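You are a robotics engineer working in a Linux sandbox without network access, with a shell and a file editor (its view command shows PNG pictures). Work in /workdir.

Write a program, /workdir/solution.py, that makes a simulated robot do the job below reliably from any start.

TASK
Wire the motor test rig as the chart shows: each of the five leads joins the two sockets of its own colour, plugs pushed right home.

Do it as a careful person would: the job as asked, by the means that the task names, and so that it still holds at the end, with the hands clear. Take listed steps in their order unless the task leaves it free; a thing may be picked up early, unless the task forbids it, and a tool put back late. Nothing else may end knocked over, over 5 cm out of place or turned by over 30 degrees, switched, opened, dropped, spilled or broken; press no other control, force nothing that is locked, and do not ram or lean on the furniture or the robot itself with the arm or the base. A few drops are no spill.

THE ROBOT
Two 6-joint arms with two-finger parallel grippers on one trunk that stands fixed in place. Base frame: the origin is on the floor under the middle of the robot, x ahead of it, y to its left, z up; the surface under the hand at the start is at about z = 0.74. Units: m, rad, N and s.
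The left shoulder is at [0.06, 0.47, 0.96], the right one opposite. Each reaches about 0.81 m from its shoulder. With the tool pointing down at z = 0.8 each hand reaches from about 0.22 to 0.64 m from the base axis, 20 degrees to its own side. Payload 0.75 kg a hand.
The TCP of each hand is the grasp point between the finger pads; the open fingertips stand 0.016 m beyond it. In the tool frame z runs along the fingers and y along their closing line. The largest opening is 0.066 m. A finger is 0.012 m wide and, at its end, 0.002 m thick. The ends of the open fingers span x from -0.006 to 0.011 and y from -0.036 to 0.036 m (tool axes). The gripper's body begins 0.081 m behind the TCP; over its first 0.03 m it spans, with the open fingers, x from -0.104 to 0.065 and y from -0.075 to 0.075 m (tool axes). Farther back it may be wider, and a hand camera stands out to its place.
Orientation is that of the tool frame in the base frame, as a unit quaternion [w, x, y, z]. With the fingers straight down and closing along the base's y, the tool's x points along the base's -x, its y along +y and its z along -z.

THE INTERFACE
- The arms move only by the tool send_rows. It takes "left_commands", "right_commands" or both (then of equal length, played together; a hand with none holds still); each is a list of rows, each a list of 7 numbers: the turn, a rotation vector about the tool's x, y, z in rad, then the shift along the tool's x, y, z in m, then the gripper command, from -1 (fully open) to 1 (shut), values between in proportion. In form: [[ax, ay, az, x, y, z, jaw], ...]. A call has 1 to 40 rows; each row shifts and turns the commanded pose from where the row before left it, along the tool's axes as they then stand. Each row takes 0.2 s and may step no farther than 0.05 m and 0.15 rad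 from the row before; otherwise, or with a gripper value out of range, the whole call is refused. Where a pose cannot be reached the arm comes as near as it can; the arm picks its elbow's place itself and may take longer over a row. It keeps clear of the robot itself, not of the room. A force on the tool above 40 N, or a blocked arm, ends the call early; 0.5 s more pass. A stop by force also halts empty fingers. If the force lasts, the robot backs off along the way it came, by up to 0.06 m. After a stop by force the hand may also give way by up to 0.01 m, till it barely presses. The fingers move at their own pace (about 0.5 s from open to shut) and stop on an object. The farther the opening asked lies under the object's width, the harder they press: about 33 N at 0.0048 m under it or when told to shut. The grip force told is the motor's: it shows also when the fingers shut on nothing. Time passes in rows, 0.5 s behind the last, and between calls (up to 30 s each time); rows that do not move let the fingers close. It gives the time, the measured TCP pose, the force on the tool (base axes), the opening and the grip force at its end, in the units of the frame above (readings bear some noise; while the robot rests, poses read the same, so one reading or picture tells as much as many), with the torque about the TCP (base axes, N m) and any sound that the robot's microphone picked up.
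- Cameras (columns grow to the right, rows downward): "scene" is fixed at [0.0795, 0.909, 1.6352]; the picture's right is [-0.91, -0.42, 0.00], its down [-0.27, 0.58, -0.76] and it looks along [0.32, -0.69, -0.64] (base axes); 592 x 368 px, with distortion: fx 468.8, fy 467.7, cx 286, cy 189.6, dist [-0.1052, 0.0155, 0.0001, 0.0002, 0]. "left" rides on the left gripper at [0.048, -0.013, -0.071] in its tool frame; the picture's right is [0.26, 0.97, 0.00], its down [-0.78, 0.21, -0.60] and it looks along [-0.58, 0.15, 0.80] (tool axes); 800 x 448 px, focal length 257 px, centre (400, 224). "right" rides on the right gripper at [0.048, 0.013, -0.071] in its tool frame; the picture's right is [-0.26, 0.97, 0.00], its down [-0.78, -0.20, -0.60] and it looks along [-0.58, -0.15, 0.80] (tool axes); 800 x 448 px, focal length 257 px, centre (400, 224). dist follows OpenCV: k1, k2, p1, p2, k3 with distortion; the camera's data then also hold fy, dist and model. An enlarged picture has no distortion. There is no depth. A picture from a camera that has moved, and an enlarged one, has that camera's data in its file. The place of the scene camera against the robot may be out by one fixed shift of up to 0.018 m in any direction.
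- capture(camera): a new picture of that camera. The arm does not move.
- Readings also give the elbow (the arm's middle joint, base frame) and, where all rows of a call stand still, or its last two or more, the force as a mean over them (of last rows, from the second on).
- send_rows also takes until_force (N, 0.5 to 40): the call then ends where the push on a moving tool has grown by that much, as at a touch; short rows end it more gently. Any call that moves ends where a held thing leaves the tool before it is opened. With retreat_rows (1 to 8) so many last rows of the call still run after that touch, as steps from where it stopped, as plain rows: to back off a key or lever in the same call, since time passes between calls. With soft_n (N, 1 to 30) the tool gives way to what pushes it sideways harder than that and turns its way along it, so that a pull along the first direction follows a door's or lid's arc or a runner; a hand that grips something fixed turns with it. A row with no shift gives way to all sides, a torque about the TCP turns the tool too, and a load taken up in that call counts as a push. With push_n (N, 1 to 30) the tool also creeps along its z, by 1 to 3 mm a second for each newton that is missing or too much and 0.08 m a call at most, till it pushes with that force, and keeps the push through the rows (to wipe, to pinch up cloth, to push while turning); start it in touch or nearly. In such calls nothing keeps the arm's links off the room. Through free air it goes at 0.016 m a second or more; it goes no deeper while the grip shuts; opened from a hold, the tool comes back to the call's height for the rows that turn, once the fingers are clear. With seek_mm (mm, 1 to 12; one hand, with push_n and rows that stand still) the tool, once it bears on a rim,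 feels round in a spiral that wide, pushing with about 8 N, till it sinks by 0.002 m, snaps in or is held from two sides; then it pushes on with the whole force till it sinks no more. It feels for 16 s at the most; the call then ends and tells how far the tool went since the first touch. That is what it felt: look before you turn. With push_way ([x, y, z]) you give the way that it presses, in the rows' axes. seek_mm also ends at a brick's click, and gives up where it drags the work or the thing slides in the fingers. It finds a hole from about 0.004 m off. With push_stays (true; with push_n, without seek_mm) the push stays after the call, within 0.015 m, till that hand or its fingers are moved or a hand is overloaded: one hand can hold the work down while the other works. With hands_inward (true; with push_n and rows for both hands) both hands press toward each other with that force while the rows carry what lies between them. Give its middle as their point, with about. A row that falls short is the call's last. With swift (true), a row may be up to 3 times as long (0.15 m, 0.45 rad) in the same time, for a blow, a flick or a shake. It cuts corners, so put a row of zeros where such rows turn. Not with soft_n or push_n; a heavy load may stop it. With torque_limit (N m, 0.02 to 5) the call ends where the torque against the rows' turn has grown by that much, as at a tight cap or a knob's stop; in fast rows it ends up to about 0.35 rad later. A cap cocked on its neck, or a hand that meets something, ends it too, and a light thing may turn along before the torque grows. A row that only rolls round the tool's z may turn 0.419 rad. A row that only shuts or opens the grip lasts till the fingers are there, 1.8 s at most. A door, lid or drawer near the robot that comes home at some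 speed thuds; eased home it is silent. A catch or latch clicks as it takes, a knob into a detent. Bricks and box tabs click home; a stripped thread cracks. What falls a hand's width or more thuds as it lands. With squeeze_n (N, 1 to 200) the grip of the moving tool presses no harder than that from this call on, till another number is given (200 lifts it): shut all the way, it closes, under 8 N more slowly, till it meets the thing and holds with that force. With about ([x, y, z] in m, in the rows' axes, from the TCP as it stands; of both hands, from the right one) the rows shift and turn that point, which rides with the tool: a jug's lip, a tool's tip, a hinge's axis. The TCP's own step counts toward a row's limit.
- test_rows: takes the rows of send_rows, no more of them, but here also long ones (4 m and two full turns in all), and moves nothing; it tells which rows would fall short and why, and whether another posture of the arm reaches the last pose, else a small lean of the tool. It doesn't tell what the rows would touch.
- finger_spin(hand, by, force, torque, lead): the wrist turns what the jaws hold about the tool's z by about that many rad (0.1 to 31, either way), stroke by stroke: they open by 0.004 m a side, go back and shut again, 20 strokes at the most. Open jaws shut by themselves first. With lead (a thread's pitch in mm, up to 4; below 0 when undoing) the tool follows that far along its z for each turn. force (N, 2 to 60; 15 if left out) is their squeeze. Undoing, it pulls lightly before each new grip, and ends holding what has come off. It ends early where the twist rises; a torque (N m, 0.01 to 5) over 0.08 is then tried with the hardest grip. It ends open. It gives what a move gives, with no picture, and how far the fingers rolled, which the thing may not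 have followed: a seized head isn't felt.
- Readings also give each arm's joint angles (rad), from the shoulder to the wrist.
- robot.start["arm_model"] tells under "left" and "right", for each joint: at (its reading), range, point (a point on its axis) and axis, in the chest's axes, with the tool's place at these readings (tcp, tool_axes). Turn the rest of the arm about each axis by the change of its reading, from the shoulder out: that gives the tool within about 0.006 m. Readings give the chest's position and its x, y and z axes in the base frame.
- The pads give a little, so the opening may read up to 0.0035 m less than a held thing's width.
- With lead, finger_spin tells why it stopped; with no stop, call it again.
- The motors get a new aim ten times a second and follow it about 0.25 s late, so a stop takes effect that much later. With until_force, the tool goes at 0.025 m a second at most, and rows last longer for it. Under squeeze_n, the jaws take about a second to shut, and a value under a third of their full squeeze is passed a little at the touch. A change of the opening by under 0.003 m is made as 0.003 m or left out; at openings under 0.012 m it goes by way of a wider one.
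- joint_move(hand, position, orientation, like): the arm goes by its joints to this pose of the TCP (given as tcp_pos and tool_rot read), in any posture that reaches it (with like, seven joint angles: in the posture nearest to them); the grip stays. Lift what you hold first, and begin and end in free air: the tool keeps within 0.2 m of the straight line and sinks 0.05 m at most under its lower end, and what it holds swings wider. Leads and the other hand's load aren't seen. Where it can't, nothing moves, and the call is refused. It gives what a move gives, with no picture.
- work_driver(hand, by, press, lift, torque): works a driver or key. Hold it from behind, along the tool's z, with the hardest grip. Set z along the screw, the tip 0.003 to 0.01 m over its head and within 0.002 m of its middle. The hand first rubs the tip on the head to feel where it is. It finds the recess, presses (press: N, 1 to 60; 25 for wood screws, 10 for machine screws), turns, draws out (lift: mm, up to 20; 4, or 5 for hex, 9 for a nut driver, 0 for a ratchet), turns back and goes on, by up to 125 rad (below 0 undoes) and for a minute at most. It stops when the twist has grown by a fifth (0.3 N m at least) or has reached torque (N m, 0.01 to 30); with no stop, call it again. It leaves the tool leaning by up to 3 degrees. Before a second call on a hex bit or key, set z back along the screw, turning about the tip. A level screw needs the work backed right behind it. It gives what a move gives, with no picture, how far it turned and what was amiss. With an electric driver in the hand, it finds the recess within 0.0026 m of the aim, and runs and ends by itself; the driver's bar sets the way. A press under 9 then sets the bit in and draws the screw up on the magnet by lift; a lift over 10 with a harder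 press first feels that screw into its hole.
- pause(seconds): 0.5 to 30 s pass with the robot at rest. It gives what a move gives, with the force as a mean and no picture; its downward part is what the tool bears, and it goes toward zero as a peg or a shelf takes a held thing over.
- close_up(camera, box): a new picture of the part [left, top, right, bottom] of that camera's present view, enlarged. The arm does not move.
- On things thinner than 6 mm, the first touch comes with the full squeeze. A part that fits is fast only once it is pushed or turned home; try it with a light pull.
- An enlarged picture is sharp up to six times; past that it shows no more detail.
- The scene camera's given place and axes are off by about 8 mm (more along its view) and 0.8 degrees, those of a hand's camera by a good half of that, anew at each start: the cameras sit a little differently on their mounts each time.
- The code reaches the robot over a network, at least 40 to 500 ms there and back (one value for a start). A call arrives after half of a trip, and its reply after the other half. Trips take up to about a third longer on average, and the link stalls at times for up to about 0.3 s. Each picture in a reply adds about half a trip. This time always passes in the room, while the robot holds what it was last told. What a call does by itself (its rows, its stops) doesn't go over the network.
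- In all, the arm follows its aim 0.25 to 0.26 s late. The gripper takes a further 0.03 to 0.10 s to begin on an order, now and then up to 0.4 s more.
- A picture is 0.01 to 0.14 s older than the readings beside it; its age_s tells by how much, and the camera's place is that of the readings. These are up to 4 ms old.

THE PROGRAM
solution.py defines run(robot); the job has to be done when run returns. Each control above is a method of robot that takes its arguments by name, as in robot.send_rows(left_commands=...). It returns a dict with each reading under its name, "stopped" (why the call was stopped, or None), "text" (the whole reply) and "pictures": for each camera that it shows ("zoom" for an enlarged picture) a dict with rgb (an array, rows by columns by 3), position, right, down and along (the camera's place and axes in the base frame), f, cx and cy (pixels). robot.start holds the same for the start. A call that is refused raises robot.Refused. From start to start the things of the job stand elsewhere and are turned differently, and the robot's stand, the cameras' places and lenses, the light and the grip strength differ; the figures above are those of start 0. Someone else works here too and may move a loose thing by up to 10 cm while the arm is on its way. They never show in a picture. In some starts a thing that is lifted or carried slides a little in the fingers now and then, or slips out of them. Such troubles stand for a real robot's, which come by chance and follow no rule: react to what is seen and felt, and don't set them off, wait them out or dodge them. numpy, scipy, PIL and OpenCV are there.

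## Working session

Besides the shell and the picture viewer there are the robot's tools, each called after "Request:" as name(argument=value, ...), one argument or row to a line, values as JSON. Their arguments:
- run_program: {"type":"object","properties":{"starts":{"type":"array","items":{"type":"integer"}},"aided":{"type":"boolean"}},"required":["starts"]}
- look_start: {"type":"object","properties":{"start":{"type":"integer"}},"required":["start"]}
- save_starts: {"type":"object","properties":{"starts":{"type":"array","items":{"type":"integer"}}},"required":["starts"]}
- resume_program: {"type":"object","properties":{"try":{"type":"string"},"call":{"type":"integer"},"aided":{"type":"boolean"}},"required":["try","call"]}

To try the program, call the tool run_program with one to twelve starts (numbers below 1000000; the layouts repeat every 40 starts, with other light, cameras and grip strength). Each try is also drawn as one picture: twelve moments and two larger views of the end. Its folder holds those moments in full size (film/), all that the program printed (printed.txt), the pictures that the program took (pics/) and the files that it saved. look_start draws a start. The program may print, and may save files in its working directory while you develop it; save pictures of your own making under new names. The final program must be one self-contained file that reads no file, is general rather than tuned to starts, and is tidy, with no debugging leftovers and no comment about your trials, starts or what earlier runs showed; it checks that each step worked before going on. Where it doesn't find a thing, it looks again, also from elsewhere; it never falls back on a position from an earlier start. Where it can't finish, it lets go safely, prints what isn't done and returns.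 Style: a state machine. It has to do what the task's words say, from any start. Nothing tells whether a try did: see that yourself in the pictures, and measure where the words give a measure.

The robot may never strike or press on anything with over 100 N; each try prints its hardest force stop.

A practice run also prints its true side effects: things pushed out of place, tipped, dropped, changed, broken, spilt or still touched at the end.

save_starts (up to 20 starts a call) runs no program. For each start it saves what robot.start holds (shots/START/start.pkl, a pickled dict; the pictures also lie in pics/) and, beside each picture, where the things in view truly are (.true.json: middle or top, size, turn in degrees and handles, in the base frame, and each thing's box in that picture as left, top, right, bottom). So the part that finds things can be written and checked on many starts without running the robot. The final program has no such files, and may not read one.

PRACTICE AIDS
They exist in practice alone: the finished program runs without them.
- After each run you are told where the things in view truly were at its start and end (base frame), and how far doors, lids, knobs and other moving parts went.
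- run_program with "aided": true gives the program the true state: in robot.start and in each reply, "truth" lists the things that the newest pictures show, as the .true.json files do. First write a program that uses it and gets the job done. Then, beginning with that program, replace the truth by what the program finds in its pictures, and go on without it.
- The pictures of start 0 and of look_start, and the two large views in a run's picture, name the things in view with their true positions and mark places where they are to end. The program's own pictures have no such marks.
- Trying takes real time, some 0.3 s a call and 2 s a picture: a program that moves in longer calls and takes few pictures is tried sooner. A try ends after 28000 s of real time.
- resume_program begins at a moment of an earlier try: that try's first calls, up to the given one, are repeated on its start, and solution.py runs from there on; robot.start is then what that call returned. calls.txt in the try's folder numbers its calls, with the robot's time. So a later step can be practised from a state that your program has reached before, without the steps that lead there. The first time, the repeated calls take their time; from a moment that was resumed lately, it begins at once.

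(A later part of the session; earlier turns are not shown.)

```bash
cd /workdir && python3 tmp/ev.py '021_start66' | cut -c1-200 | head -64
```

```text
== 021_start66 s 
  103 fetch yellow None
   s 
  128 fetch yellow 444.9 -316.8; fetch cost 12.6 least 1.7 12; pinch right 430.7 -205.3 heading -35 tilt 40 off 1.9 0.8 -0.4 w 0.0 to 294.2 -370.9; drawn w 0.0
   s 
  183 fetch yellow None; fetch cost 16.8 least 2.6 10; pinch right 430.2 -203.7 heading -42 tilt 40 off 2.0 1.1 -0.4 w 0.0 to 294.4 -370.7; drawn w 0.0
  208 take green 355.6 -325.4 -79 -> 8 right 22 0; grip 19 off -1.0 1.6 1.8 w 0.0098; line(p-0 0.0 tip -19.0,-1.5,-0.1); line(p-0 0.0 tip -18.6,1.1,-0.1); lay 337.2 -222.8 -45
  239 take green 338.8 -226.8 -46 -> 8 right 17 0; grip 23 off -0.5 1.3 2.8 w 0.0096; line(p0 0.0 tip -18.9,0.4,-1.0); line(p0 0.0 tip -19.0,0.7,-0.0); lay 337.6 -222.9 -45
  270 take green 343.0 -226.5 -34 -> 8 right 27 0; grip 16 off -0.3 2.1 1.9 w 0.0096; line(p-0 0.0 tip -19.5,-0.9,-0.2); line(p-0 0.0 tip -19.4,0.3,-0.1); lay 337.8 -222.9 -45
  301 take red 426.1 -84.8 -80 -> 3 right 12 16; grip 16 off 0.9 -0.1 -0.2 w 0.0098; line(p0 0.29 tip -19.9,1.1,-0.0); line(p0 0.32 tip -19.5,0.4,0.7); lay 291.6 -33.8 0
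   red0 red3 bla1 
  435 take black 359.7 -106.5 -58 -> 2 right 22 0; grip 19 off -0.5 -0.0 3.9 w 0.0096; line(p-0 0.39 tip -20.5,0.7,0.2); line(p-0 0.0 tip -20.0,2.3,2.1); lay 291.8 -33.5 0
   bla2 
  501 fetch green 335.3 -224.6; fetch cost 0.9 least 0.9 24; pinch right 300.2 -199.2 heading 158 tilt 15 off 0.6 0.4 -3.4 w 0.0 to 292.3 -340.6; drawn w 0.0
   Fgre s 
  550 take green 291.3 -36.9 43 -> 6 right 17 0; grip 19 off 2.2 1.0 4.1 w 0.0098; line(p0 0.0 tip -19.9,-0.0,0.6); line(p0 0.0 tip -19.4,1.1,1.2); lay 332.4 -113.3 0
  581 take green 336.7 -110.4 2 -> 6 right 22 0; grip 23 off 0.8 2.3 4.0 w 0.0098; line(p-0 0.0 tip -19.7,0.3,1.5); line(p-0 0.0 tip -19.3,0.8,0.2); lay 332.4 -113.3 0
  612 take green 340.7 -110.2 2 -> 6 right 27 0; grip 16 off -0.5 -0.6 1.2 w 0.0098; line(p-0 0.19 tip -19.2,0.3,0.1); line(p-0 0.2 tip -20.1,1.5,1.0); lay 332.3 -113.3 0
   Fgre 
  661 take green 399.5 -181.6 -20 -> 6 right 32 0; gone
  666 take green 399.6 -181.7 -20 -> 6 right 22 0; gone
  671 fetch green 399.7 -181.6; fetch cost 0.8 least 0.8 24; pinch right 349.8 -169.0 heading 164 tilt 15 off -0.6 -0.9 -3.5 w 0.0 to 292.1 -221.2; drawn w 0.0
  691 take green 396.7 -180.8 -19 -> 6 right 27 0; gone
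  696 take green 396.3 -180.8 -19 -> 6 right 17 0; gone
  701 fetch green 396.3 -181.0; fetch cost 1.3 least 1.3 24; pinch right 307.9 -152.3 heading 161 tilt 15 off -1.6 -1.2 -4.7 w 0.0 to 232.2 -130.9; drawn w 0.0
  721 take green 394.7 -179.9 -16 -> 6 right 22 0; gone
  726 take green 394.6 -180.2 -16 -> 6 right 32 0; gone
  731 take green 395.0 -180.2 -16 -> 6 right 27 0; gone
  736 take green 394.6 -180.2 -16 -> 6 right 17 0; grip 19 off -1.5 2.6 2.5 w 0.0096; line(p0 0.0 tip -20.4,0.5,-0.4); MISS; line(p0 0.0 tip -19.2,1.2,2.8); MISS; line(p0 0.0 tip -19.4,0.9,2.3); MISS;
  848 take green 341.1 -283.4 -26 -> 8 right 27 0; grip 19 off -0.0 1.7 2.4 w 0.0104; line(p-0 0.0 tip -19.2,0.1,-0.0); line(p-0 0.0 tip -20.2,0.9,0.1); lay 337.6 -222.7 -45
  879 take green 341.7 -222.9 -30 -> 8 right 22 0; grip 23 off -0.6 1.3 1.7 w 0.0096; line(p-0 0.26 tip -19.3,0.3,0.4); line(p-0 0.24 tip -18.9,0.1,0.1); lay 337.6 -222.7 -45
  910 take green 343.5 -225.4 -30 -> 8 right 17 0; grip 16 off -1.7 0.0 2.3 w 0.0098; line(p0 0.25 tip -18.4,-0.4,-0.7); line(p0 0.29 tip -19.0,-0.5,0.3); lay 337.6 -222.7 -45
  941 fetch green 336.6 -219.1; fetch cost 0.8 least 0.8 23; pinch right 276.1 -185.8 heading 153 tilt 15 off -1.4 -0.4 -3.8 w 0.0 to 262.5 -100.3; drawn w 0.0
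  959 take green 336.8 -219.2 -31 -> 8 right 22 0; grip 23 off -0.2 3.1 3.0 w 0.01; line(p-0 0.0 tip -19.6,0.9,0.6); line(p-0 0.0 tip -19.0,0.5,-0.2); lay 337.6 -222.7 -45
  990 take green 344.4 -225.7 -30 -> 8 right 12 0; grip 16 off -0.9 1.9 2.0 w 0.0098; line(p0 0.22 tip -18.4,-0.3,-0.6); line(p0 0.0 tip -18.9,-0.2,0.2); lay 337.6 -222.7 -45
  1021 fetch green 335.9 -220.1; fetch cost 1.1 least 1.1 23; pinch right 257.0 -162.2 heading 123 tilt 15 off -0.0 0.3 -2.8 w 0.0 to 264.2 -68.4; drawn w 0.0
  1039 take green 335.7 -220.3 -32 -> 8 right 27 0; grip 23 off -1.2 1.8 2.6 w 0.0096; line(p-0 0.0 tip -19.3,0.2,0.3); line(p-0 0.0 tip -18.5,0.6,1.3); lay 337.6 -222.7 -45
  1070 take green 342.5 -224.8 -30 -> 8 right 17 0; grip 16 off -0.6 3.8 3.3 w 0.0098; line(p0 0.0 tip -19.2,0.3,-0.5); line(p0 0.26 tip -18.5,0.3,-0.1); lay 337.6 -222.7 -45
   Fgre 
  1119 take green 287.4 -146.5 -78 -> 8 right 22 0; grip 23 off -0.1 0.2 2.2 w 0.0104; line(p-0 0.0 tip -18.4,1.0,-0.1); line(p-0 0.0 tip -18.8,0.6,0.3); lay 337.6 -222.7 -45
  1150 take green 345.3 -224.3 -45 -> 8 right 32 0; grip 16 off -1.2 1.4 3.2 w 0.01; line(p0 0.0 tip -18.4,0.4,0.0); line(p0 0.0 tip -18.8,0.2,-0.2); lay 337.6 -222.7 -45
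   Fgre 
  1199 take green 345.2 -142.6 -84 -> 8 right 17 0; grip 23 off -0.3 -1.3 2.1 w 0.01; line(p0 0.0 tip -19.1,1.0,-0.0); line(p0 0.0 tip -19.2,1.1,0.7); lay 337.6 -222.7 -45
  1230 take green 348.6 -220.4 -57 -> 8 right 27 0; grip 16 off -1.7 2.5 2.5 w 0.01; line(p-0 0.0 tip -19.1,-0.2,-0.6); line(p-0 0.0 tip -18.5,0.2,0.1); lay 337.5 -222.7 -45
   Fgre 
  1279 take green 341.7 -143.6 -77 -> 8 right 22 0; grip 23 off -0.6 -1.0 2.0 w 0.01; line(p-0 0.0 tip -19.6,-0.9,-0.4); line(p-0 0.3 tip -18.9,0.9,0.3); lay 337.5 -222.7 -45
  1310 take green 346.4 -218.4 -59 -> 8 right 12 0; grip 16 off -1.7 1.3 2.3 w 0.0096; line(p0 0.0 tip -18.6,0.5,-0.1); line(p0 0.0 tip -19.1,-0.1,-0.3); lay 337.5 -222.7 -45
  1341 take green 341.6 -213.9 -56 -> 8 right 27 0; grip 27 off -0.1 -0.1 2.5 w 0.0098; line(p-0 0.0 tip -19.2,0.0,-0.3); MISS; line(p-0 0.0 tip -19.1,0.4,0.8); MISS; line(p-0 0.0 tip -18.9,0.3,1.5); 
   Fblu s Fblu s 
  1497 take blue 263.6 -46.3 -66 -> 9 right 17 0; grip 19 off -1.2 2.3 4.4 w 0.0098; line(p0 0.0 tip -18.9,0.3,0.6); line(p0 0.0 tip -19.5,0.2,-0.8); lay 338.0 -302.7 -45
  1529 take blue 346.1 -293.9 -37 -> 9 right 22 0; grip 23 off 0.0 1.3 2.0 w 0.0098; line(p-0 0.0 tip -18.9,0.1,0.6); line(p-0 0.0 tip -19.1,-0.9,-0.9); lay 338.0 -302.7 -45
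   s 
  1580 take blue 345.2 -302.3 -39 -> 9 right 27 0; grip 16 off 0.7 2.9 2.8 w 0.0096; line(p-0 0.27 tip -18.8,2.1,0.8); line(p-0 0.0 tip -18.5,0.8,0.7); lay 338.0 -302.7 -45
  1611 fetch blue 343.0 -292.0; fetch cost 1.1 least 1.1 24; pinch right 284.5 -254.8 heading 143 tilt 15 off -1.3 -1.6 -4.2 w 0.0 to 382.8 -369.6; drawn w 0.0
   s 
  1637 take blue 342.3 -292.9 -37 -> 9 right 22 0; grip 23 off -0.6 1.5 2.7 w 0.0096; line(p-0 0.0 tip -19.2,-0.1,0.1); line(p-0 0.0 tip -19.1,-0.2,0.0); lay 338.0 -302.7 -45
  1670 take blue 343.9 -303.8 -38 -> 9 right 32 0; grip 16 off -1.8 3.3 2.8 w 0.0096; line(p0 0.0 tip -19.6,0.6,0.6); line(p0 0.24 tip -19.0,0.8,-0.1); lay 338.0 -302.7 -45
   Fblu s 
  1760 fetch blue None; fetch cost 500.0 least 1000.0 0
   s 
  1804 fetch blue None; fetch cost 500.0 least 1000.0 0
   s 
  1846 fetch blue None; fetch cost 500.0 least 1000.0 0
  1852 fetch yellow 444.2 -328.4; fetch cost 21.4 least 2.4 14; pinch right 433.9 -246.0 heading -22 tilt 40 off 0.2 -0.4 -2.7 w 0.0068 to 294.1 -311.5; 1871 STOP stopped in row 3 (right hand): the fo
```

```bash
cd /workdir && wc -l src/*.py && ls runs | tail -15 && cat src/00_head.py src/10_view.py src/15_fingers.py
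```

```text
  159 src/00_head.py
  145 src/10_view.py
   59 src/15_fingers.py
  181 src/20_rig.py
  198 src/30_plug.py
   90 src/35_cord.py
  145 src/40_arm.py
  183 src/50_station.py
  173 src/60_plan.py
  107 src/70_bench.py
  500 src/80_job.py
    4 src/90_run.py
 1944 total
020_start56
020_start61
020_start67
021_start29
021_start44
021_start47
021_start52
021_start56
021_start58
021_start60
021_start62
021_start66
021_start67
021_start89
021_start95
"""Wire the motor test rig: put both plugs of each lead into the sockets of its colour."""
import collections
import copy
import itertools

import cv2
import numpy as np
from scipy import ndimage
from scipy.spatial.transform import Rotation

HANDS = ("left", "right")
OTHER = {"left": "right", "right": "left"}
X, Y, Z = np.eye(3)
DEG = np.pi / 180
TABLE = 0.74


class Trouble(Exception):
    """A step didn't go as planned."""


# ---------------------------------------------------------------- geometry

def unit(v):
    v = np.asarray(v, float)
    return v / np.linalg.norm(v, axis=-1, keepdims=True)


def rot(vector):
    return cv2.Rodrigues(np.asarray(vector, float))[0]


def turn_of(R):
    return Rotation.from_matrix(R).as_rotvec()


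def frame(R=np.eye(3), p=(0, 0, 0)):
    T = np.eye(4)
    T[:3, :3], T[:3, 3] = R, p
    return T


def inverse(T):
    return frame(T[:3, :3].T, -T[:3, :3].T @ T[:3, 3])


def apply(T, points):
    return np.asarray(points, float) @ T[:3, :3].T + T[:3, 3]


def nudge(x):
    """The frame with rotation vector x[:3] and shift x[3:6]."""
    return frame(rot(x[:3]), x[3:6])


def shifted(T, shift):
    return frame(T[:3, :3], T[:3, 3] + shift)


def raised(T, height):
    return shifted(T, max(0.0, height - T[2, 3]) * Z)


def gap(A, B):
    """Distance and angle between two frames."""
    return np.linalg.norm(A[:3, 3] - B[:3, 3]), np.linalg.norm(turn_of(A[:3, :3].T @ B[:3, :3]))


def difference(A, B):
    """The turn and the shift from one frame to another, in the first one's axes."""
    D = inverse(A) @ B
    return np.r_[turn_of(D[:3, :3]), D[:3, 3]]


def blend(A, B, s):
    R = A[:3, :3] @ rot(s * turn_of(A[:3, :3].T @ B[:3, :3]))
    return frame(R, (1 - s) * A[:3, 3] + s * B[:3, 3])


def tool_axes(heading, tilt, roll=0.0):
    """Tool axes for a level plug that points along `heading`: the fingers lean forward
    by `tilt` and the hand is rolled about the plug by `roll`."""
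    return rot(Z * heading) @ rot(X * roll) @ rot(-Y * tilt) @ np.diag([-1.0, 1.0, -1.0])


class Kinematics:
    """Six joints with a spherical wrist, taken from the robot's own arm model."""

    def __init__(self, model, chest):
        real = [0, 1, 3, 4, 5, 6]
        points = np.array(model["point"])[real]
        axes = np.array(model["axis"])[real]
        tcp = np.array(model["tcp"])
        for j, angle in enumerate(np.array(model["at"])[real]):
            R = rot(-angle * unit(axes[j]))
            points[j + 1:] = (points[j + 1:] - points[j]) @ R.T + points[j]
            axes[j + 1:] = axes[j + 1:] @ R.T
            tcp = R @ (tcp - points[j]) + points[j]
        self.limits = np.array(model["range"])[real]
        self.signs = np.sign(axes.sum(axis=1))
        self.upper = (points[2] - points[1]) * [1, 0, 1]
        self.fore = points[4, 2] - points[2, 2]
        self.zeros, self.tool, self.base = np.zeros(6), frame(p=(tcp[2] - points[4, 2]) * Z), frame(p=points[1] + chest)

    def altered(self, errors):
        """The same arm with its joints' zeros, its tool and its base off by six errors each."""
        other = copy.copy(self)
        other.zeros, other.tool, other.base = errors[:6], self.tool @ nudge(errors[6:12]), self.base @ nudge(errors[12:])
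        return other

    def chain(self, q):
        """The frames after each joint, and the tool's."""
        links = [(0 * Z, Z), (0 * Z, Y), (self.upper, Y), (0 * Z, Z), (self.fore * Z, Y), (0 * Z, Z)]
        T, frames = self.base, []
        for (shift, axis), angle in zip(links, (q + self.zeros) * self.signs):
            T = T @ frame(rot(axis * angle), shift)
            frames.append(T)
        return frames + [T @ self.tool]

    def forward(self, q):
        return self.chain(q)[-1]

    def solve(self, T, nearest=False):
        """Joint angles with the elbow up and the wrist bent downward; out of reach None, or the nearest."""
        T = inverse(self.base) @ T @ inverse(self.tool)
        w = T[:3, 3]
        upper, reach = np.linalg.norm(self.upper), np.linalg.norm(w)
        bend = (reach ** 2 - upper ** 2 - self.fore ** 2) / (2 * upper * self.fore)
        if abs(bend) >= 0.98 and not nearest:
            return None
        bend, offset = np.arccos(np.clip(bend, -1, 0.98)), np.arctan2(self.upper[0], self.upper[2])
        waist = np.arctan2(w[1], w[0])
        lift = (np.arctan2(np.hypot(w[0], w[1]), w[2]) - offset
                - np.arctan2(self.fore * np.sin(bend), upper + self.fore * np.cos(bend)))
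        M = (rot(Z * waist) @ rot(Y * (lift + bend + offset))).T @ T[:3, :3]
        wrist = [np.arctan2(M[1, 2], M[0, 2]), np.arccos(np.clip(M[2, 2], -1, 1)), np.arctan2(M[2, 1], -M[2, 0])]
        return np.array([waist, lift, bend + offset] + wrist) * self.signs - self.zeros

    def axes(self, frames):
        return np.array([F[:3, k] * sign for F, k, sign in zip(frames, (2, 1, 1, 2, 1, 2), self.signs)])

    def levers(self, q, point):
        """How a point on the hand moves with each joint."""
        frames = self.chain(q)
        return np.cross(self.axes(frames), [point - F[:3, 3] for F in frames[:6]])

    def way(self, start, end, step):
        """Poses from one to another, without the first: the TCP goes straight while the wrist turns evenly."""
        a, b = self.solve(start, True), self.solve(end, True)
        n = int(np.ceil(max(gap(start, end)[0] / step, np.linalg.norm(b - a) / 0.14, 1)))
        poses = []
        for s in np.arange(1, n) / n:
            q, point = a + s * (b - a), start[:3, 3] + s * (end[:3, 3] - start[:3, 3])
            for _ in range(4):
                tcp = self.forward(q)[:3, 3]
                J = self.levers(q, tcp)[:3]
                q[:3] += np.linalg.solve(J @ J.T + 4e-4 * np.eye(3), J @ (point - tcp))
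            poses.append(self.forward(q))
        return poses + [end]


# ---------------------------------------------------------------- pictures

class View:
    """One picture and its camera. `T` is the camera's frame (right, down, along)."""

    def __init__(self, picture):
        self.rgb = np.asarray(picture["rgb"], np.float32) / 255
        self.height, self.width = self.rgb.shape[:2]
        axes = np.array([picture["right"], picture["down"], picture["along"]], float).T
        self.read = frame(Rotation.from_matrix(axes).as_matrix(), picture["position"])
        self.T = self.read
        self.f = np.array([picture["f"], picture.get("fy", picture["f"])], float)
        self.centre = np.array([picture["cx"], picture["cy"]], float) - 0.5
        self.dist = picture.get("dist")
        self.free = np.ones((self.height, self.width), np.float32)
        self.channels, self.likenesses = {}, {}

    def pixels(self, local):
        """Pixels of points given in the camera's frame."""
        xy = local[..., :2] / np.maximum(local[..., 2:], 1e-3)
        if self.dist is not None:
            r2 = np.minimum((xy ** 2).sum(-1, keepdims=True), 2.0)
            xy = xy * (1 + self.dist[0] * r2 + self.dist[1] * r2 ** 2)
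        return xy * self.f + self.centre

    def project(self, points, T=None):
        return self.pixels(apply(inverse(self.T if T is None else T), points))

    def rays(self, uv):
        seen = (np.asarray(uv, float) - self.centre) / self.f
        xy = seen
        for _ in range(8 if self.dist is not None else 0):
            r2 = (xy ** 2).sum(-1, keepdims=True)
            xy = seen / (1 + self.dist[0] * r2 + self.dist[1] * r2 ** 2)
        return np.concatenate([xy, np.ones_like(xy[..., :1])], -1) @ self.T[:3, :3].T

    def cast(self, uv, height):
        d = self.rays(uv)
        return self.T[:3, 3] + d * (height - self.T[2, 3]) / d[..., 2:]

    def scale(self, point):
        """Pixels per metre at a point."""
        return self.f[0] / max(apply(inverse(self.T), point)[2], 1e-3)

    def without(self, solids, margin):
        """This picture with what lies behind these convex solids, widened by `margin` metres, as not seen."""
        view = copy.copy(self)
        view.free = self.free.copy()
        for solid in solids:
            local = apply(inverse(self.T), solid)
            ahead, behind = local[local[:, 2] > 0.004], local[local[:, 2] <= 0.004]
            if not len(ahead):
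                continue
            cuts = [a + (b - a) * (a[2] - 0.004) / (a[2] - b[2]) for a in ahead for b in behind]
            wide = (np.vstack([ahead] + cuts)[:, None] + margin * np.array([X, -X, Y, -Y])).reshape(-1, 3)
            hull = cv2.convexHull(np.clip(self.pixels(wide), -2e4, 2e4).round().astype(np.int32))
            cv2.fillConvexPoly(view.free, hull, 0.0)
        return view

    def shows(self, points):
        return (sample(self.free, self.project(points)) > 0.5) & (apply(inverse(self.T), points)[:, 2] > 0.02)

    def channel(self, name):
        if name not in self.channels:
            self.channels[name] = cv2.GaussianBlur(colour_channel(self.rgb, name), (0, 0), 0.7)
        return self.channels[name]

    def likeness(self, colour):
        """1 where the picture has a lead's colour, -1 where it hasn't, near 0 where something hides it."""
        if not self.likenesses:
            seen = self.rgb[::4, ::4][self.free[::4, ::4] > 0] if self.free[::4, ::4].any() else self.rgb[0]
            white = np.median(seen[seen.min(1) >= np.percentile(seen.min(1), 70)], axis=0)
            r, g, b = cv2.split(cv2.GaussianBlur(self.rgb, (0, 0), 0.6) / np.maximum(white, 0.05))
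            top = np.maximum(np.maximum(r, g), b) + 0.1
            levels = {"red": (r - np.maximum(g, b)) / top / 0.24, "green": (g - np.maximum(r, b)) / top / 0.15,
                      "blue": (b - np.maximum(r, g)) / top / 0.2, "yellow": (np.minimum(r, g) - b) / top / 0.28}
            levels["black"] = np.minimum((1 - top) / 0.45, 2.2 - np.max(list(levels.values()), axis=0))
            levels["gold"] = levels["yellow"] * 2.5
            likenesses = {name: np.clip(2.5 * (level - 1), -1, 1) for name, level in levels.items()}
            leads = np.max([likenesses[name] for name in COLOURS], axis=0)
            covered = cv2.dilate((leads > 0).astype(np.uint8), np.ones((3, 3))) > 0
            for name, likeness in likenesses.items():
                self.likenesses[name] = np.where(covered, np.maximum(likeness, -0.3), likeness)
        return self.likenesses[colour] * self.free


def colour_channel(rgb, name):
    """A picture that is bright where the named colour is."""
    r, g, b = np.moveaxis(rgb, -1, 0)
    return np.ascontiguousarray({
        "white": lambda: np.minimum(np.minimum(r, g), b),
        "black": lambda: -np.maximum(np.maximum(r, g), b),
        "red": lambda: r - np.maximum(g, b),
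        "green": lambda: g - (r + b) / 2,
        "blue": lambda: b - (r + g) / 2,
        "yellow": lambda: (r + g) / 2 - b,
    }[name]())


def sample(image, uv, outside=0.0):
    uv = np.asarray(uv, np.float32)
    flat = uv.reshape(-1, uv.shape[-2], 2) if uv.ndim > 2 else uv[None]
    out = cv2.remap(image, np.ascontiguousarray(flat), None, cv2.INTER_LINEAR,
                    borderMode=cv2.BORDER_CONSTANT, borderValue=[outside] * 4)
    return out.reshape(uv.shape[:-1] + image.shape[2:])


def find_edges(image, free, uv, normals, reach, least):
    """Look along each normal for the place where the picture falls most steeply.
    Gives the offsets, which of them were found, and which could be looked for at all."""
    reach = int(np.ceil(max(reach, 2)))
    steps = np.arange(-reach - 2, reach + 3, dtype=np.float32)
    path = uv[:, None] + normals[:, None] * steps[None, :, None]
    profile, usable = sample(image, path), sample(free, path) > 0.99
    fall = (profile[:, :-2] - profile[:, 2:]) * (usable[:, :-2] & usable[:, 2:])
    peak = (fall[:, 1:-1] >= fall[:, :-2]) & (fall[:, 1:-1] > fall[:, 2:]) & usable[:, :-4] & usable[:, 4:]
    nearness = np.exp(-0.7 * (steps[2:-2] / reach) ** 2)
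    merit = fall[:, 1:-1] * peak * nearness
    k, n = merit.argmax(1) + 1, np.arange(len(uv))
    a, b, c = fall[n, k - 1], fall[n, k], fall[n, k + 1]
    offsets = steps[k + 1] + np.clip(0.5 * (a - c) / np.minimum(a - 2 * b + c, -1e-6), -0.5, 0.5)
    visible = usable[:, reach:reach + 5].all(1)
    return offsets, visible & (merit.max(1) > 0) & (b > least), visible


def refine(residuals, x, spread, prior=None, rounds=4):
    """Robust Gauss-Newton. `residuals` are in units of their noise; the parameters are
    held to `prior` within `spread`. Gives the parameters and their covariance."""
    x, spread = np.array(x, float), np.asarray(spread, float)
    prior = np.zeros_like(x) if prior is None else prior
    for _ in range(rounds):
        r = residuals(x)
        J = np.stack([(residuals(x + 1e-5 * e) - r) / 1e-5 for e in np.eye(len(x))], 1)
        w = 1 / (1 + (r / 2) ** 2)
        H = J.T @ (J * w[:, None]) + np.diag(spread ** -2.0)
        x = x - np.linalg.solve(H, J.T @ (w * r) + (x - prior) / spread ** 2)
    return x, np.linalg.inv(H)


def normals_of(uv, ahead):
    """Unit normals to the left of the way from `uv` to `ahead`."""
    d = ahead - uv
    return np.stack([d[:, 1], -d[:, 0]], 1) / np.maximum(np.linalg.norm(d, axis=1, keepdims=True), 1e-9)


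# ---------------------------------------------------------------- the hand

# The finger on the tool's +y side, from its inner face, as two convex solids.
FINGER = [np.array([[0.009, 0, 0.015], [-0.001, 0, 0.015], [0.009, 0.002, 0.015], [-0.001, 0.002, 0.015],
                    [0.022, 0.027, -0.045], [0.022, 0.0075, -0.045],
                    [-0.029, 0.0076, -0.066], [-0.029, 0.027, -0.066]]),
          np.array([[x, y, z] for y in (0.0078, 0.027) for x, z in
                    ((0.022, -0.043), (0.029, -0.049), (0.031, -0.056), (0.022, -0.072), (-0.02, -0.072))])]
FINGER_EDGES = [((0.0148, 0.0135, -0.0128), (0.0092, 0.0023, 0.0142)),
                ((0.0083, -0.0002, 0.0147), (0.0001, -0.0002, 0.0147)),
                ((-0.001, -0.0001, 0.0138), (-0.0147, 0.0036, -0.0252))]
PAD = np.array([0.004, 0.0, 0.015])
WIDEST = 0.066


def box(x, y, z):
    return np.array(list(itertools.product(x, y, z)), float)


PALM = [box((-0.045, 0.065), (-0.075, 0.075), (-0.081, -0.135)), box((-0.104, -0.04), (-0.025, 0.025), (-0.081, -0.15)),
        box((0.035, 0.068), (-0.028, 0.028), (-0.06, -0.09)), box((-0.04, 0.04), (-0.04, 0.04), (-0.135, -0.24))]


def finger_solids(width):
    return [(solid + Y * width / 2) * [1, side, 1] for solid in FINGER for side in (1, -1)]


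def skeleton(solids, spacing):
    """Points along the edges and diagonals of some solids."""
    return np.vstack([np.linspace(a, b, int(np.linalg.norm(b - a) / spacing) + 2)
                      for solid in solids for a, b in itertools.combinations(solid, 2)])


def find_mount(view, mount, width):
    """Where the camera really sits on the hand, from the outline of the open fingers: its frame in the tool's."""
    t = np.linspace(0, 1, 20)[:, None]
    points = np.vstack([np.add(a, np.subtract(b, a) * t) for a, b in FINGER_EDGES]) + Y * width / 2
    ways = np.repeat([1e-3 * np.subtract(b, a) for a, b in FINGER_EDGES], len(t), axis=0)
    mirror = np.array([1, -1, 1])
    points, ways = np.vstack([points, points * mirror]), np.vstack([ways, -ways * mirror])

    def outline(T):
        uv = view.project(points, T)
        return uv, -normals_of(uv, view.project(points + ways, T))

    light = cv2.GaussianBlur(np.minimum(view.rgb.max(2), 0.5), (0, 0), 1.5)
    shifts = box(*[np.arange(-0.015, 0.0151, 0.001)] * 3)
    uv, normal = view.pixels(apply(inverse(mount), points[None, ::2] - shifts[:, None])), outline(mount)[1][::2]
    contrast = sample(light, uv + 3 * normal, 0.2) - sample(light, uv - 3 * normal, 0.2)
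    x = np.r_[0, 0, 0, shifts[np.sqrt(np.clip(contrast, 0, 1)).mean(1).argmax()]]
    for reach in (5, 3, 2):
        uv, normal = outline(nudge(x) @ mount)
        offsets, found, _ = find_edges(view.channel("black"), view.free, uv, normal, reach, 0.04)
        target = uv + normal * offsets[:, None]
        x, _ = refine(lambda x: ((view.project(points, nudge(x) @ mount) - target) * normal).sum(1)[found] * 6 / reach,
                      x, [0.005] * 3 + [0.02] * 3)
    return nudge(x) @ mount
```

```bash
cd /workdir && cat src/40_arm.py src/50_station.py
```

```text
# ---------------------------------------------------------------- the arms

# The robot keeps this outline of the open hand clear of its body, whose front is a wall.
GUARDED = skeleton(finger_solids(0.064) + [box((-0.02, 0.014), (-0.074, 0.074), (-0.078, -0.098)),
                                           box((0, 0.06), (-0.012, 0.012), (-0.077, -0.1))], 0.012)
BODY_FRONT, BODY_TOP = 0.172, 0.832
STIFFNESS = np.array([85, 260, 250, 45, 80, 15])
MOST_LEAD = 0.115


class Arm:
    """One arm. It reads a little off, so it has two kinematics: `told` for readings and commands, and `real`."""

    def __init__(self, hand, start):
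        self.hand, self.side = hand, 1 if hand == "left" else -1
        self.real = self.told = Kinematics(start["arm_model"][hand], np.array(start["chest position"]))
        self.take(start)
        self.command, self.lag, self.opening = self.read, np.zeros(6), WIDEST
        view = View(start["pictures"][hand])
        self.lens = inverse(self.read) @ view.read
        self.camera, self.caution = find_mount(view, self.lens, self.width), 0.006
        self.optics = view.f[0], view.centre + 0.5, np.array([view.width, view.height])

    def take(self, reply):
        w, x, y, z = reply[self.hand + "_tool_rot"]
        self.read = frame(Rotation.from_quat([x, y, z, w]).as_matrix(), reply[self.hand + "_tcp_pos"])
        self.width = reply[self.hand + "_gripper_width"]
        self.force = np.array(reply[self.hand + "_ft_force"])

    @property
    def pose(self):
        return self.as_real(self.read)

    @property
    def trailing(self):
        """How far the joints now lie behind their command, through friction and sag."""
        return self.told.solve(self.command, True) - self.told.solve(self.read, True)

    def as_real(self, read):
        return self.real.forward(self.told.solve(read, True))

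    def as_read(self, pose):
        return self.told.forward(self.real.solve(pose, True))

    def leading(self, pose, force=0 * X, at=0 * X):
        """The command that brings the soft joints to a pose, bearing with `force` at the point `at`."""
        q = self.real.solve(pose, True)
        give = self.real.levers(q, at) @ force / STIFFNESS
        give *= min(1.0, MOST_LEAD / max(abs(self.lag + give).max(), 1e-6))
        return self.told.forward(q + self.lag + give)

    def ease(self, pose):
        """How far the arm is from its limits at this pose, in rad or their like; below zero out of reach."""
        q = self.real.solve(pose)
        if q is None:
            return -1.0
        low, high = self.told.limits.T
        x, y, _ = apply(pose, -self.told.tool[:3, 3])
        ease = min((q - low).min(), (high - q).min(), q[2] - 0.4, q[4] - 0.15, max(x - 0.15, y * self.side - 0.22) / 0.15)
        if pose[0, 3] < BODY_FRONT + 0.16:
            x, _, z = apply(self.as_read(pose), GUARDED).T
            clearance = (x - BODY_FRONT + 4 * np.maximum(z - BODY_TOP, 0)).min()
            ease = min(ease, 0.08 + 30 * (clearance - self.caution))
        return ease

    def window(self, target, size):
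        """The part of the camera's picture that shows `size` metres round a target."""
        f, centre, whole = self.optics
        local = apply(inverse(self.pose @ self.camera), target)
        half = whole * np.clip(f * size / max(local[2], 0.01) / whole[1], 1 / 12, 1 / 2)
        middle = np.clip(centre + f * local[:2] / max(local[2], 0.01), half, whole - half)
        return [float(edge) for edge in (*(middle - half), *(middle + half))]

    def view(self, picture):
        """A picture from this hand, with its camera where it really is and the fingers masked."""
        view = View(picture)
        view.joints = self.told.solve(view.read @ inverse(self.lens), True)
        tool = self.real.forward(view.joints)
        view.T = tool @ self.camera
        return view.without([apply(tool, solid) for solid in finger_solids(self.width)], 0.0007)

    def camera_slopes(self, q):
        """The camera's frame at these joint readings, and how each of the errors turns and shifts it."""
        *frames, tool = self.real.chain(q)
        camera = tool @ self.camera
        parts = [slopes(camera, self.real.axes(frames), [F[:3, 3] for F in frames], np.zeros((0, 3)))]
        return camera, np.hstack(parts + [slopes(camera, F[:3, :3].T, F[:3, 3], F[:3, :3].T) for F in (tool, self.real.base)])


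def slopes(T, axes, pivots, ways):
    """How the frame T turns and shifts, in its own axes, with turns about `axes` and shifts along `ways`."""
    turns = np.vstack([axes, np.zeros_like(ways)])
    shifts = np.vstack([np.cross(axes, T[:3, 3] - np.array(pivots)), ways])
    return np.hstack([turns @ T[:3, :3], shifts @ T[:3, :3]]).T


class Calibration:
    """The rig's place and both arms' errors, fitted to all the views of the rig so far."""
    ARM_SPREAD = np.r_[20, 20, 20, 50, 30, 50, 4, 4, 4, 1.2, 0.8, 1.2, 7, 12, 1, 2.5, 2.5, 4] / 1000
    SPREAD = np.r_[0.05, 0.1, 0.1, 0.001, ARM_SPREAD, ARM_SPREAD]
    NOISE = np.diag([0.002] * 3 + [0.0006] * 3) ** 2

    def __init__(self, arms, rig):
        self.arms, self.sights = arms, []
        self.prior = np.r_[0, rig[:2, 3], TABLE + SOCKET_HEIGHT, np.zeros(36)]
        self.x, self.covariance = self.prior, np.diag(self.SPREAD ** 2)

    @property
    def rig(self):
        return frame(rot(Z * self.x[0]), self.x[1:4])

    def predict(self, arm, q):
        """The camera's frame in the rig's, and its slopes."""
        camera, by_arm = arm.camera_slopes(q)
        J, k = np.zeros((6, 40)), 4 + 18 * HANDS.index(arm.hand)
        J[:, :4], J[:, k:k + 18] = -slopes(camera, [Z], [self.x[1:4]], np.eye(3)), by_arm
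        return inverse(self.rig) @ camera, J

    def doubt(self, arm, q):
        """Covariance of the camera's frame against the rig."""
        J = self.predict(arm, q)[1]
        return J @ self.covariance @ J.T + self.NOISE

    def add(self, arm, q, camera, covariance):
        """Take in one more view, unless it goes against the others."""
        seen = inverse(self.rig) @ camera
        miss = difference(self.predict(arm, q)[0], seen)
        if miss @ np.linalg.solve(self.doubt(arm, q) + covariance, miss) > 40:
            return False
        self.sights.append((arm, q, seen, np.linalg.inv(covariance + self.NOISE)))
        for _ in range(3):
            H, g = np.diag(self.SPREAD ** -2), (self.prior - self.x) / self.SPREAD ** 2
            for arm, q, seen, weight in self.sights:
                predicted, J = self.predict(arm, q)
                miss = difference(predicted, seen)
                if seen is not self.sights[-1][2] or _:
                    weight = weight / (1 + miss @ weight @ miss / 20)
                H, g = H + J.T @ weight @ J, g + J.T @ weight @ miss
            self.covariance = np.linalg.inv(H)
            self.x = self.x + self.covariance @ g
            for hand, errors in zip(HANDS, self.x[4:].reshape(2, 18)):
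                self.arms[hand].real = self.arms[hand].told.altered(errors)
        return True


# ---------------------------------------------------------------- moving and looking

TRAVEL_HEIGHT = TABLE + 0.16


def aimed(arm, target, heading, tilt, distance, pixel):
    """The pose that shows `target` at a distance in the direction `pixel` (right, down; per unit along)."""
    R = tool_axes(heading, tilt)
    return frame(R, target - R @ apply(arm.camera, distance * unit([*pixel, 1])))


def park_pose(arm):
    return frame(tool_axes(0, 0), [0.28, 0.42 * arm.side, 1.0])


class Station:
    """The robot with its two arms and their cameras. One arm works while the other is parked."""

    def __init__(self, robot):
        self.robot = robot
        self.arms = {hand: Arm(hand, robot.start) for hand in HANDS}
        self.calibration = None
        self.seated = []
        self.heard = ""

    @property
    def rig(self):
        return self.calibration.rig

    @property
    def table(self):
        return self.rig[2, 3] - SOCKET_HEIGHT

    def socket(self, k):
        return self.rig @ frame(p=SOCKET_POINTS[k])

    def open_sockets(self, colour):
        return [k for k, socket in enumerate(SOCKETS) if socket[0] == colour and k not in self.seated]

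    def seated_solids(self):
        return [apply(self.rig, seated_solid(k)) for k in self.seated]

    def take(self, arm, reply):
        for each in self.arms.values():
            each.take(reply)
        self.heard += str(reply.get("heard", ""))
        if reply["stopped"] or "out of reach" in reply["text"]:
            arm.command = arm.read
            arm.caution += 0.003 * ("robot's body" in reply["text"])
            raise Trouble(reply["stopped"] or "the arm fell short")

    def steer(self, arm, commands, rest, **limits):
        """Lead the commanded pose through these poses, and rest for so many rows."""
        rows, jaw = [], 1 - 2 * arm.opening / WIDEST
        for command in commands:
            n = int(np.ceil(max(*np.divide(gap(arm.command, command), (0.048, 0.145)), 1)))
            steps = [blend(arm.command, command, k / n) for k in range(n + 1)]
            rows += [difference(a, b) for a, b in zip(steps, steps[1:])]
            arm.command = command
        rows = [[*map(float, row), float(jaw)] for row in rows + [np.zeros(6)] * rest]
        for k in range(0, len(rows), 40):
            self.take(arm, self.robot.send_rows(**{arm.hand + "_commands": rows[k:k + 40]}, **limits))

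    def grip(self, arm, opening):
        arm.opening = opening
        self.steer(arm, [], 4)

    def move(self, arm, *poses, step=0.035, rest=1, **limits):
        start, path = arm.as_real(arm.command), []
        for pose in poses:
            path += arm.real.way(start, pose, step)
            start = pose
        self.steer(arm, [arm.as_read(pose) for pose in path], rest, **limits)
        arm.lag = arm.trailing
        distance, angle = gap(arm.read, arm.command)
        if distance > 0.045 or angle > 0.2:
            raise Trouble("the arm is held back")

    def track(self, arm, pose, learn=0.5, rest=1):
        """One short step that goes on the way the arm came, with the command ahead by the joints' lag."""
        self.steer(arm, [arm.leading(pose)], rest)
        arm.lag = arm.lag + learn * (arm.trailing - arm.lag)

    def travel(self, arm, goal):
        """Go over everything on the bench to a pose, with the other arm out of the way."""
        self.park(self.arms[OTHER[arm.hand]])
        self.move(arm, raised(arm.pose, TRAVEL_HEIGHT), raised(goal, TRAVEL_HEIGHT), goal, rest=3)

    def park(self, arm):
        if gap(arm.pose, park_pose(arm))[0] > 0.05:
            self.move(arm, raised(arm.pose, TRAVEL_HEIGHT), park_pose(arm), step=0.045)

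    def reset(self, arm):
        """Bring an empty arm back to its parking place and posture, by its joints."""
        pose = park_pose(arm)
        x, y, z, w = map(float, Rotation.from_matrix(pose[:3, :3]).as_quat())
        like = np.insert(arm.told.solve(pose), 2, 0).tolist()
        self.take(arm, self.robot.joint_move(hand=arm.hand, position=pose[:3, 3].tolist(),
                                             orientation=[w, x, y, z], like=like))
        arm.command = pose

    def look(self, arm, target=None, size=0.0):
        """A picture from a hand, whole or enlarged to show `size` metres round a target."""
        if target is None:
            picture = self.robot.capture(camera=arm.hand)["pictures"][arm.hand]
        else:
            picture = self.robot.close_up(camera=arm.hand, box=arm.window(target, size))["pictures"]["zoom"]
        return arm.view(picture)

    def calibrate(self, view, arm):
        """Use the rig in a picture to correct the arms' errors. Gives the rig's frame in the camera's, or None."""
        if self.calibration is None:
            found = search_rig(view, TABLE + SOCKET_HEIGHT)
            if found is None:
                return None
            self.calibration = Calibration(self.arms, found[0])
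        view = view.without(self.seated_solids(), 0.001)
        distance = np.linalg.norm(view.T[:3, 3] - self.rig[:3, 3])
        doubt = np.diag(self.calibration.doubt(arm, view.joints))
        reach = 2.5 * np.sqrt(doubt[:2].sum() * distance ** 2 + doubt[3:5].sum())
        if reach > 0.015:
            found = search_rig(view, self.rig[2, 3])
            if found:
                view.T, reach = self.rig @ inverse(found[0]) @ found[1], 0.004
        covariance = fit_rig(view, self.rig, min(reach, 0.02), (0.03, 0.01))
        seen = inverse(view.T) @ self.rig
        if covariance is not None and self.calibration.add(arm, view.joints, view.T, covariance):
            return seen
        if not self.calibration.sights:
            self.calibration = None
        return None

    def sight_rig(self, arm):
        """Where the rig is, as this arm reckons in its present posture."""
        seen = self.calibrate(self.look(arm), arm)
        trace("sight", seen is not None and mm(difference(self.rig, arm.pose @ arm.camera @ seen)))
        return self.rig if seen is None else arm.pose @ arm.camera @ seen

    def inspect(self, arm, k):
        """Look closely at a socket. Gives what `plug_in_socket` does."""
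        rig = self.sight_rig(arm)
        view = self.look(arm, apply(rig, SOCKET_POINTS[k] - 0.02 * X), 0.035)
        panel = view.without([apply(rig, seated_solid(m)) for m in self.seated], 0.001)
        fit_rig(panel, rig, 0, (0.001, 0.002))
        view.T = panel.T
        return plug_in_socket(view, SOCKETS[k][0], rig @ frame(p=SOCKET_POINTS[k]))

    def view_from_above(self, point, distance, turn=0.0):
        """Bring the better placed hand over a point, looking down on it. Gives the arm."""
        choices = []
        for arm, heading, tilt in itertools.product(self.arms.values(), (0, -25, 25), (0, 12, 24)):
            pose = aimed(arm, point, turn + heading * DEG, tilt * DEG, distance, (0, -0.5))
            at_work = gap(arm.pose, park_pose(arm))[0] > 0.05
            choices.append((min(arm.ease(pose), 0.3) + 0.05 * at_work - 0.002 * (tilt + abs(heading)), arm, pose))
        _, arm, pose = max(choices, key=lambda choice: choice[0])
        self.travel(arm, pose)
        return arm

    def survey(self, arm):
        """Look at the rig from several sides till this arm knows its own errors. True if it does."""
        for y, heading, distance in ((0, 20, 0.36), (0.1, 10, 0.3), (-0.05, 35, 0.3), (0.15, 0, 0.38), (0.05, 25, 0.42)):
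            target = np.array([0.5, y * arm.side, TABLE + SOCKET_HEIGHT])
            self.travel(arm, aimed(arm, target, -heading * arm.side * DEG, 35 * DEG, distance, (0.04, -0.5)))
            view = self.look(arm)
            if self.calibrate(view, arm) is not None:
                break
        else:
            return False
        poses, sockets, good = [], apply(self.rig, SOCKET_POINTS), [True]
        for back, y, up, heading, tilt in itertools.product(
                (0.1, 0.17, 0.24), (0, 0.12, 0.24), (0.06, 0.1), (-75, -40, 0, 40, 75), (20, 35)):
            pose = frame(tool_axes(heading * DEG, tilt * DEG), [self.rig[0, 3] - back, y * arm.side, self.rig[2, 3] + up])
            shown = (sample(view.free, view.project(sockets, pose @ arm.camera)) > 0).sum()
            if min(arm.ease(pose), arm.ease(raised(pose, TRAVEL_HEIGHT))) > 0.2 and shown >= 5:
                poses.append(pose)
        while poses and sum(good) < 7 and len(good) < 13:
            poses.sort(key=lambda pose: np.linalg.slogdet(self.calibration.doubt(arm, arm.real.solve(pose, True)))[1])
            self.travel(arm, poses.pop(-1 if good[-1] else len(poses) // 3))
            good.append(self.calibrate(self.look(arm), arm) is not None)
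        trace("survey", sum(good), len(good), self.calibration.x[:4], mm(self.calibration.x[4 + 18 * HANDS.index(arm.hand):][:18]))
        return sum(good) >= 4
```

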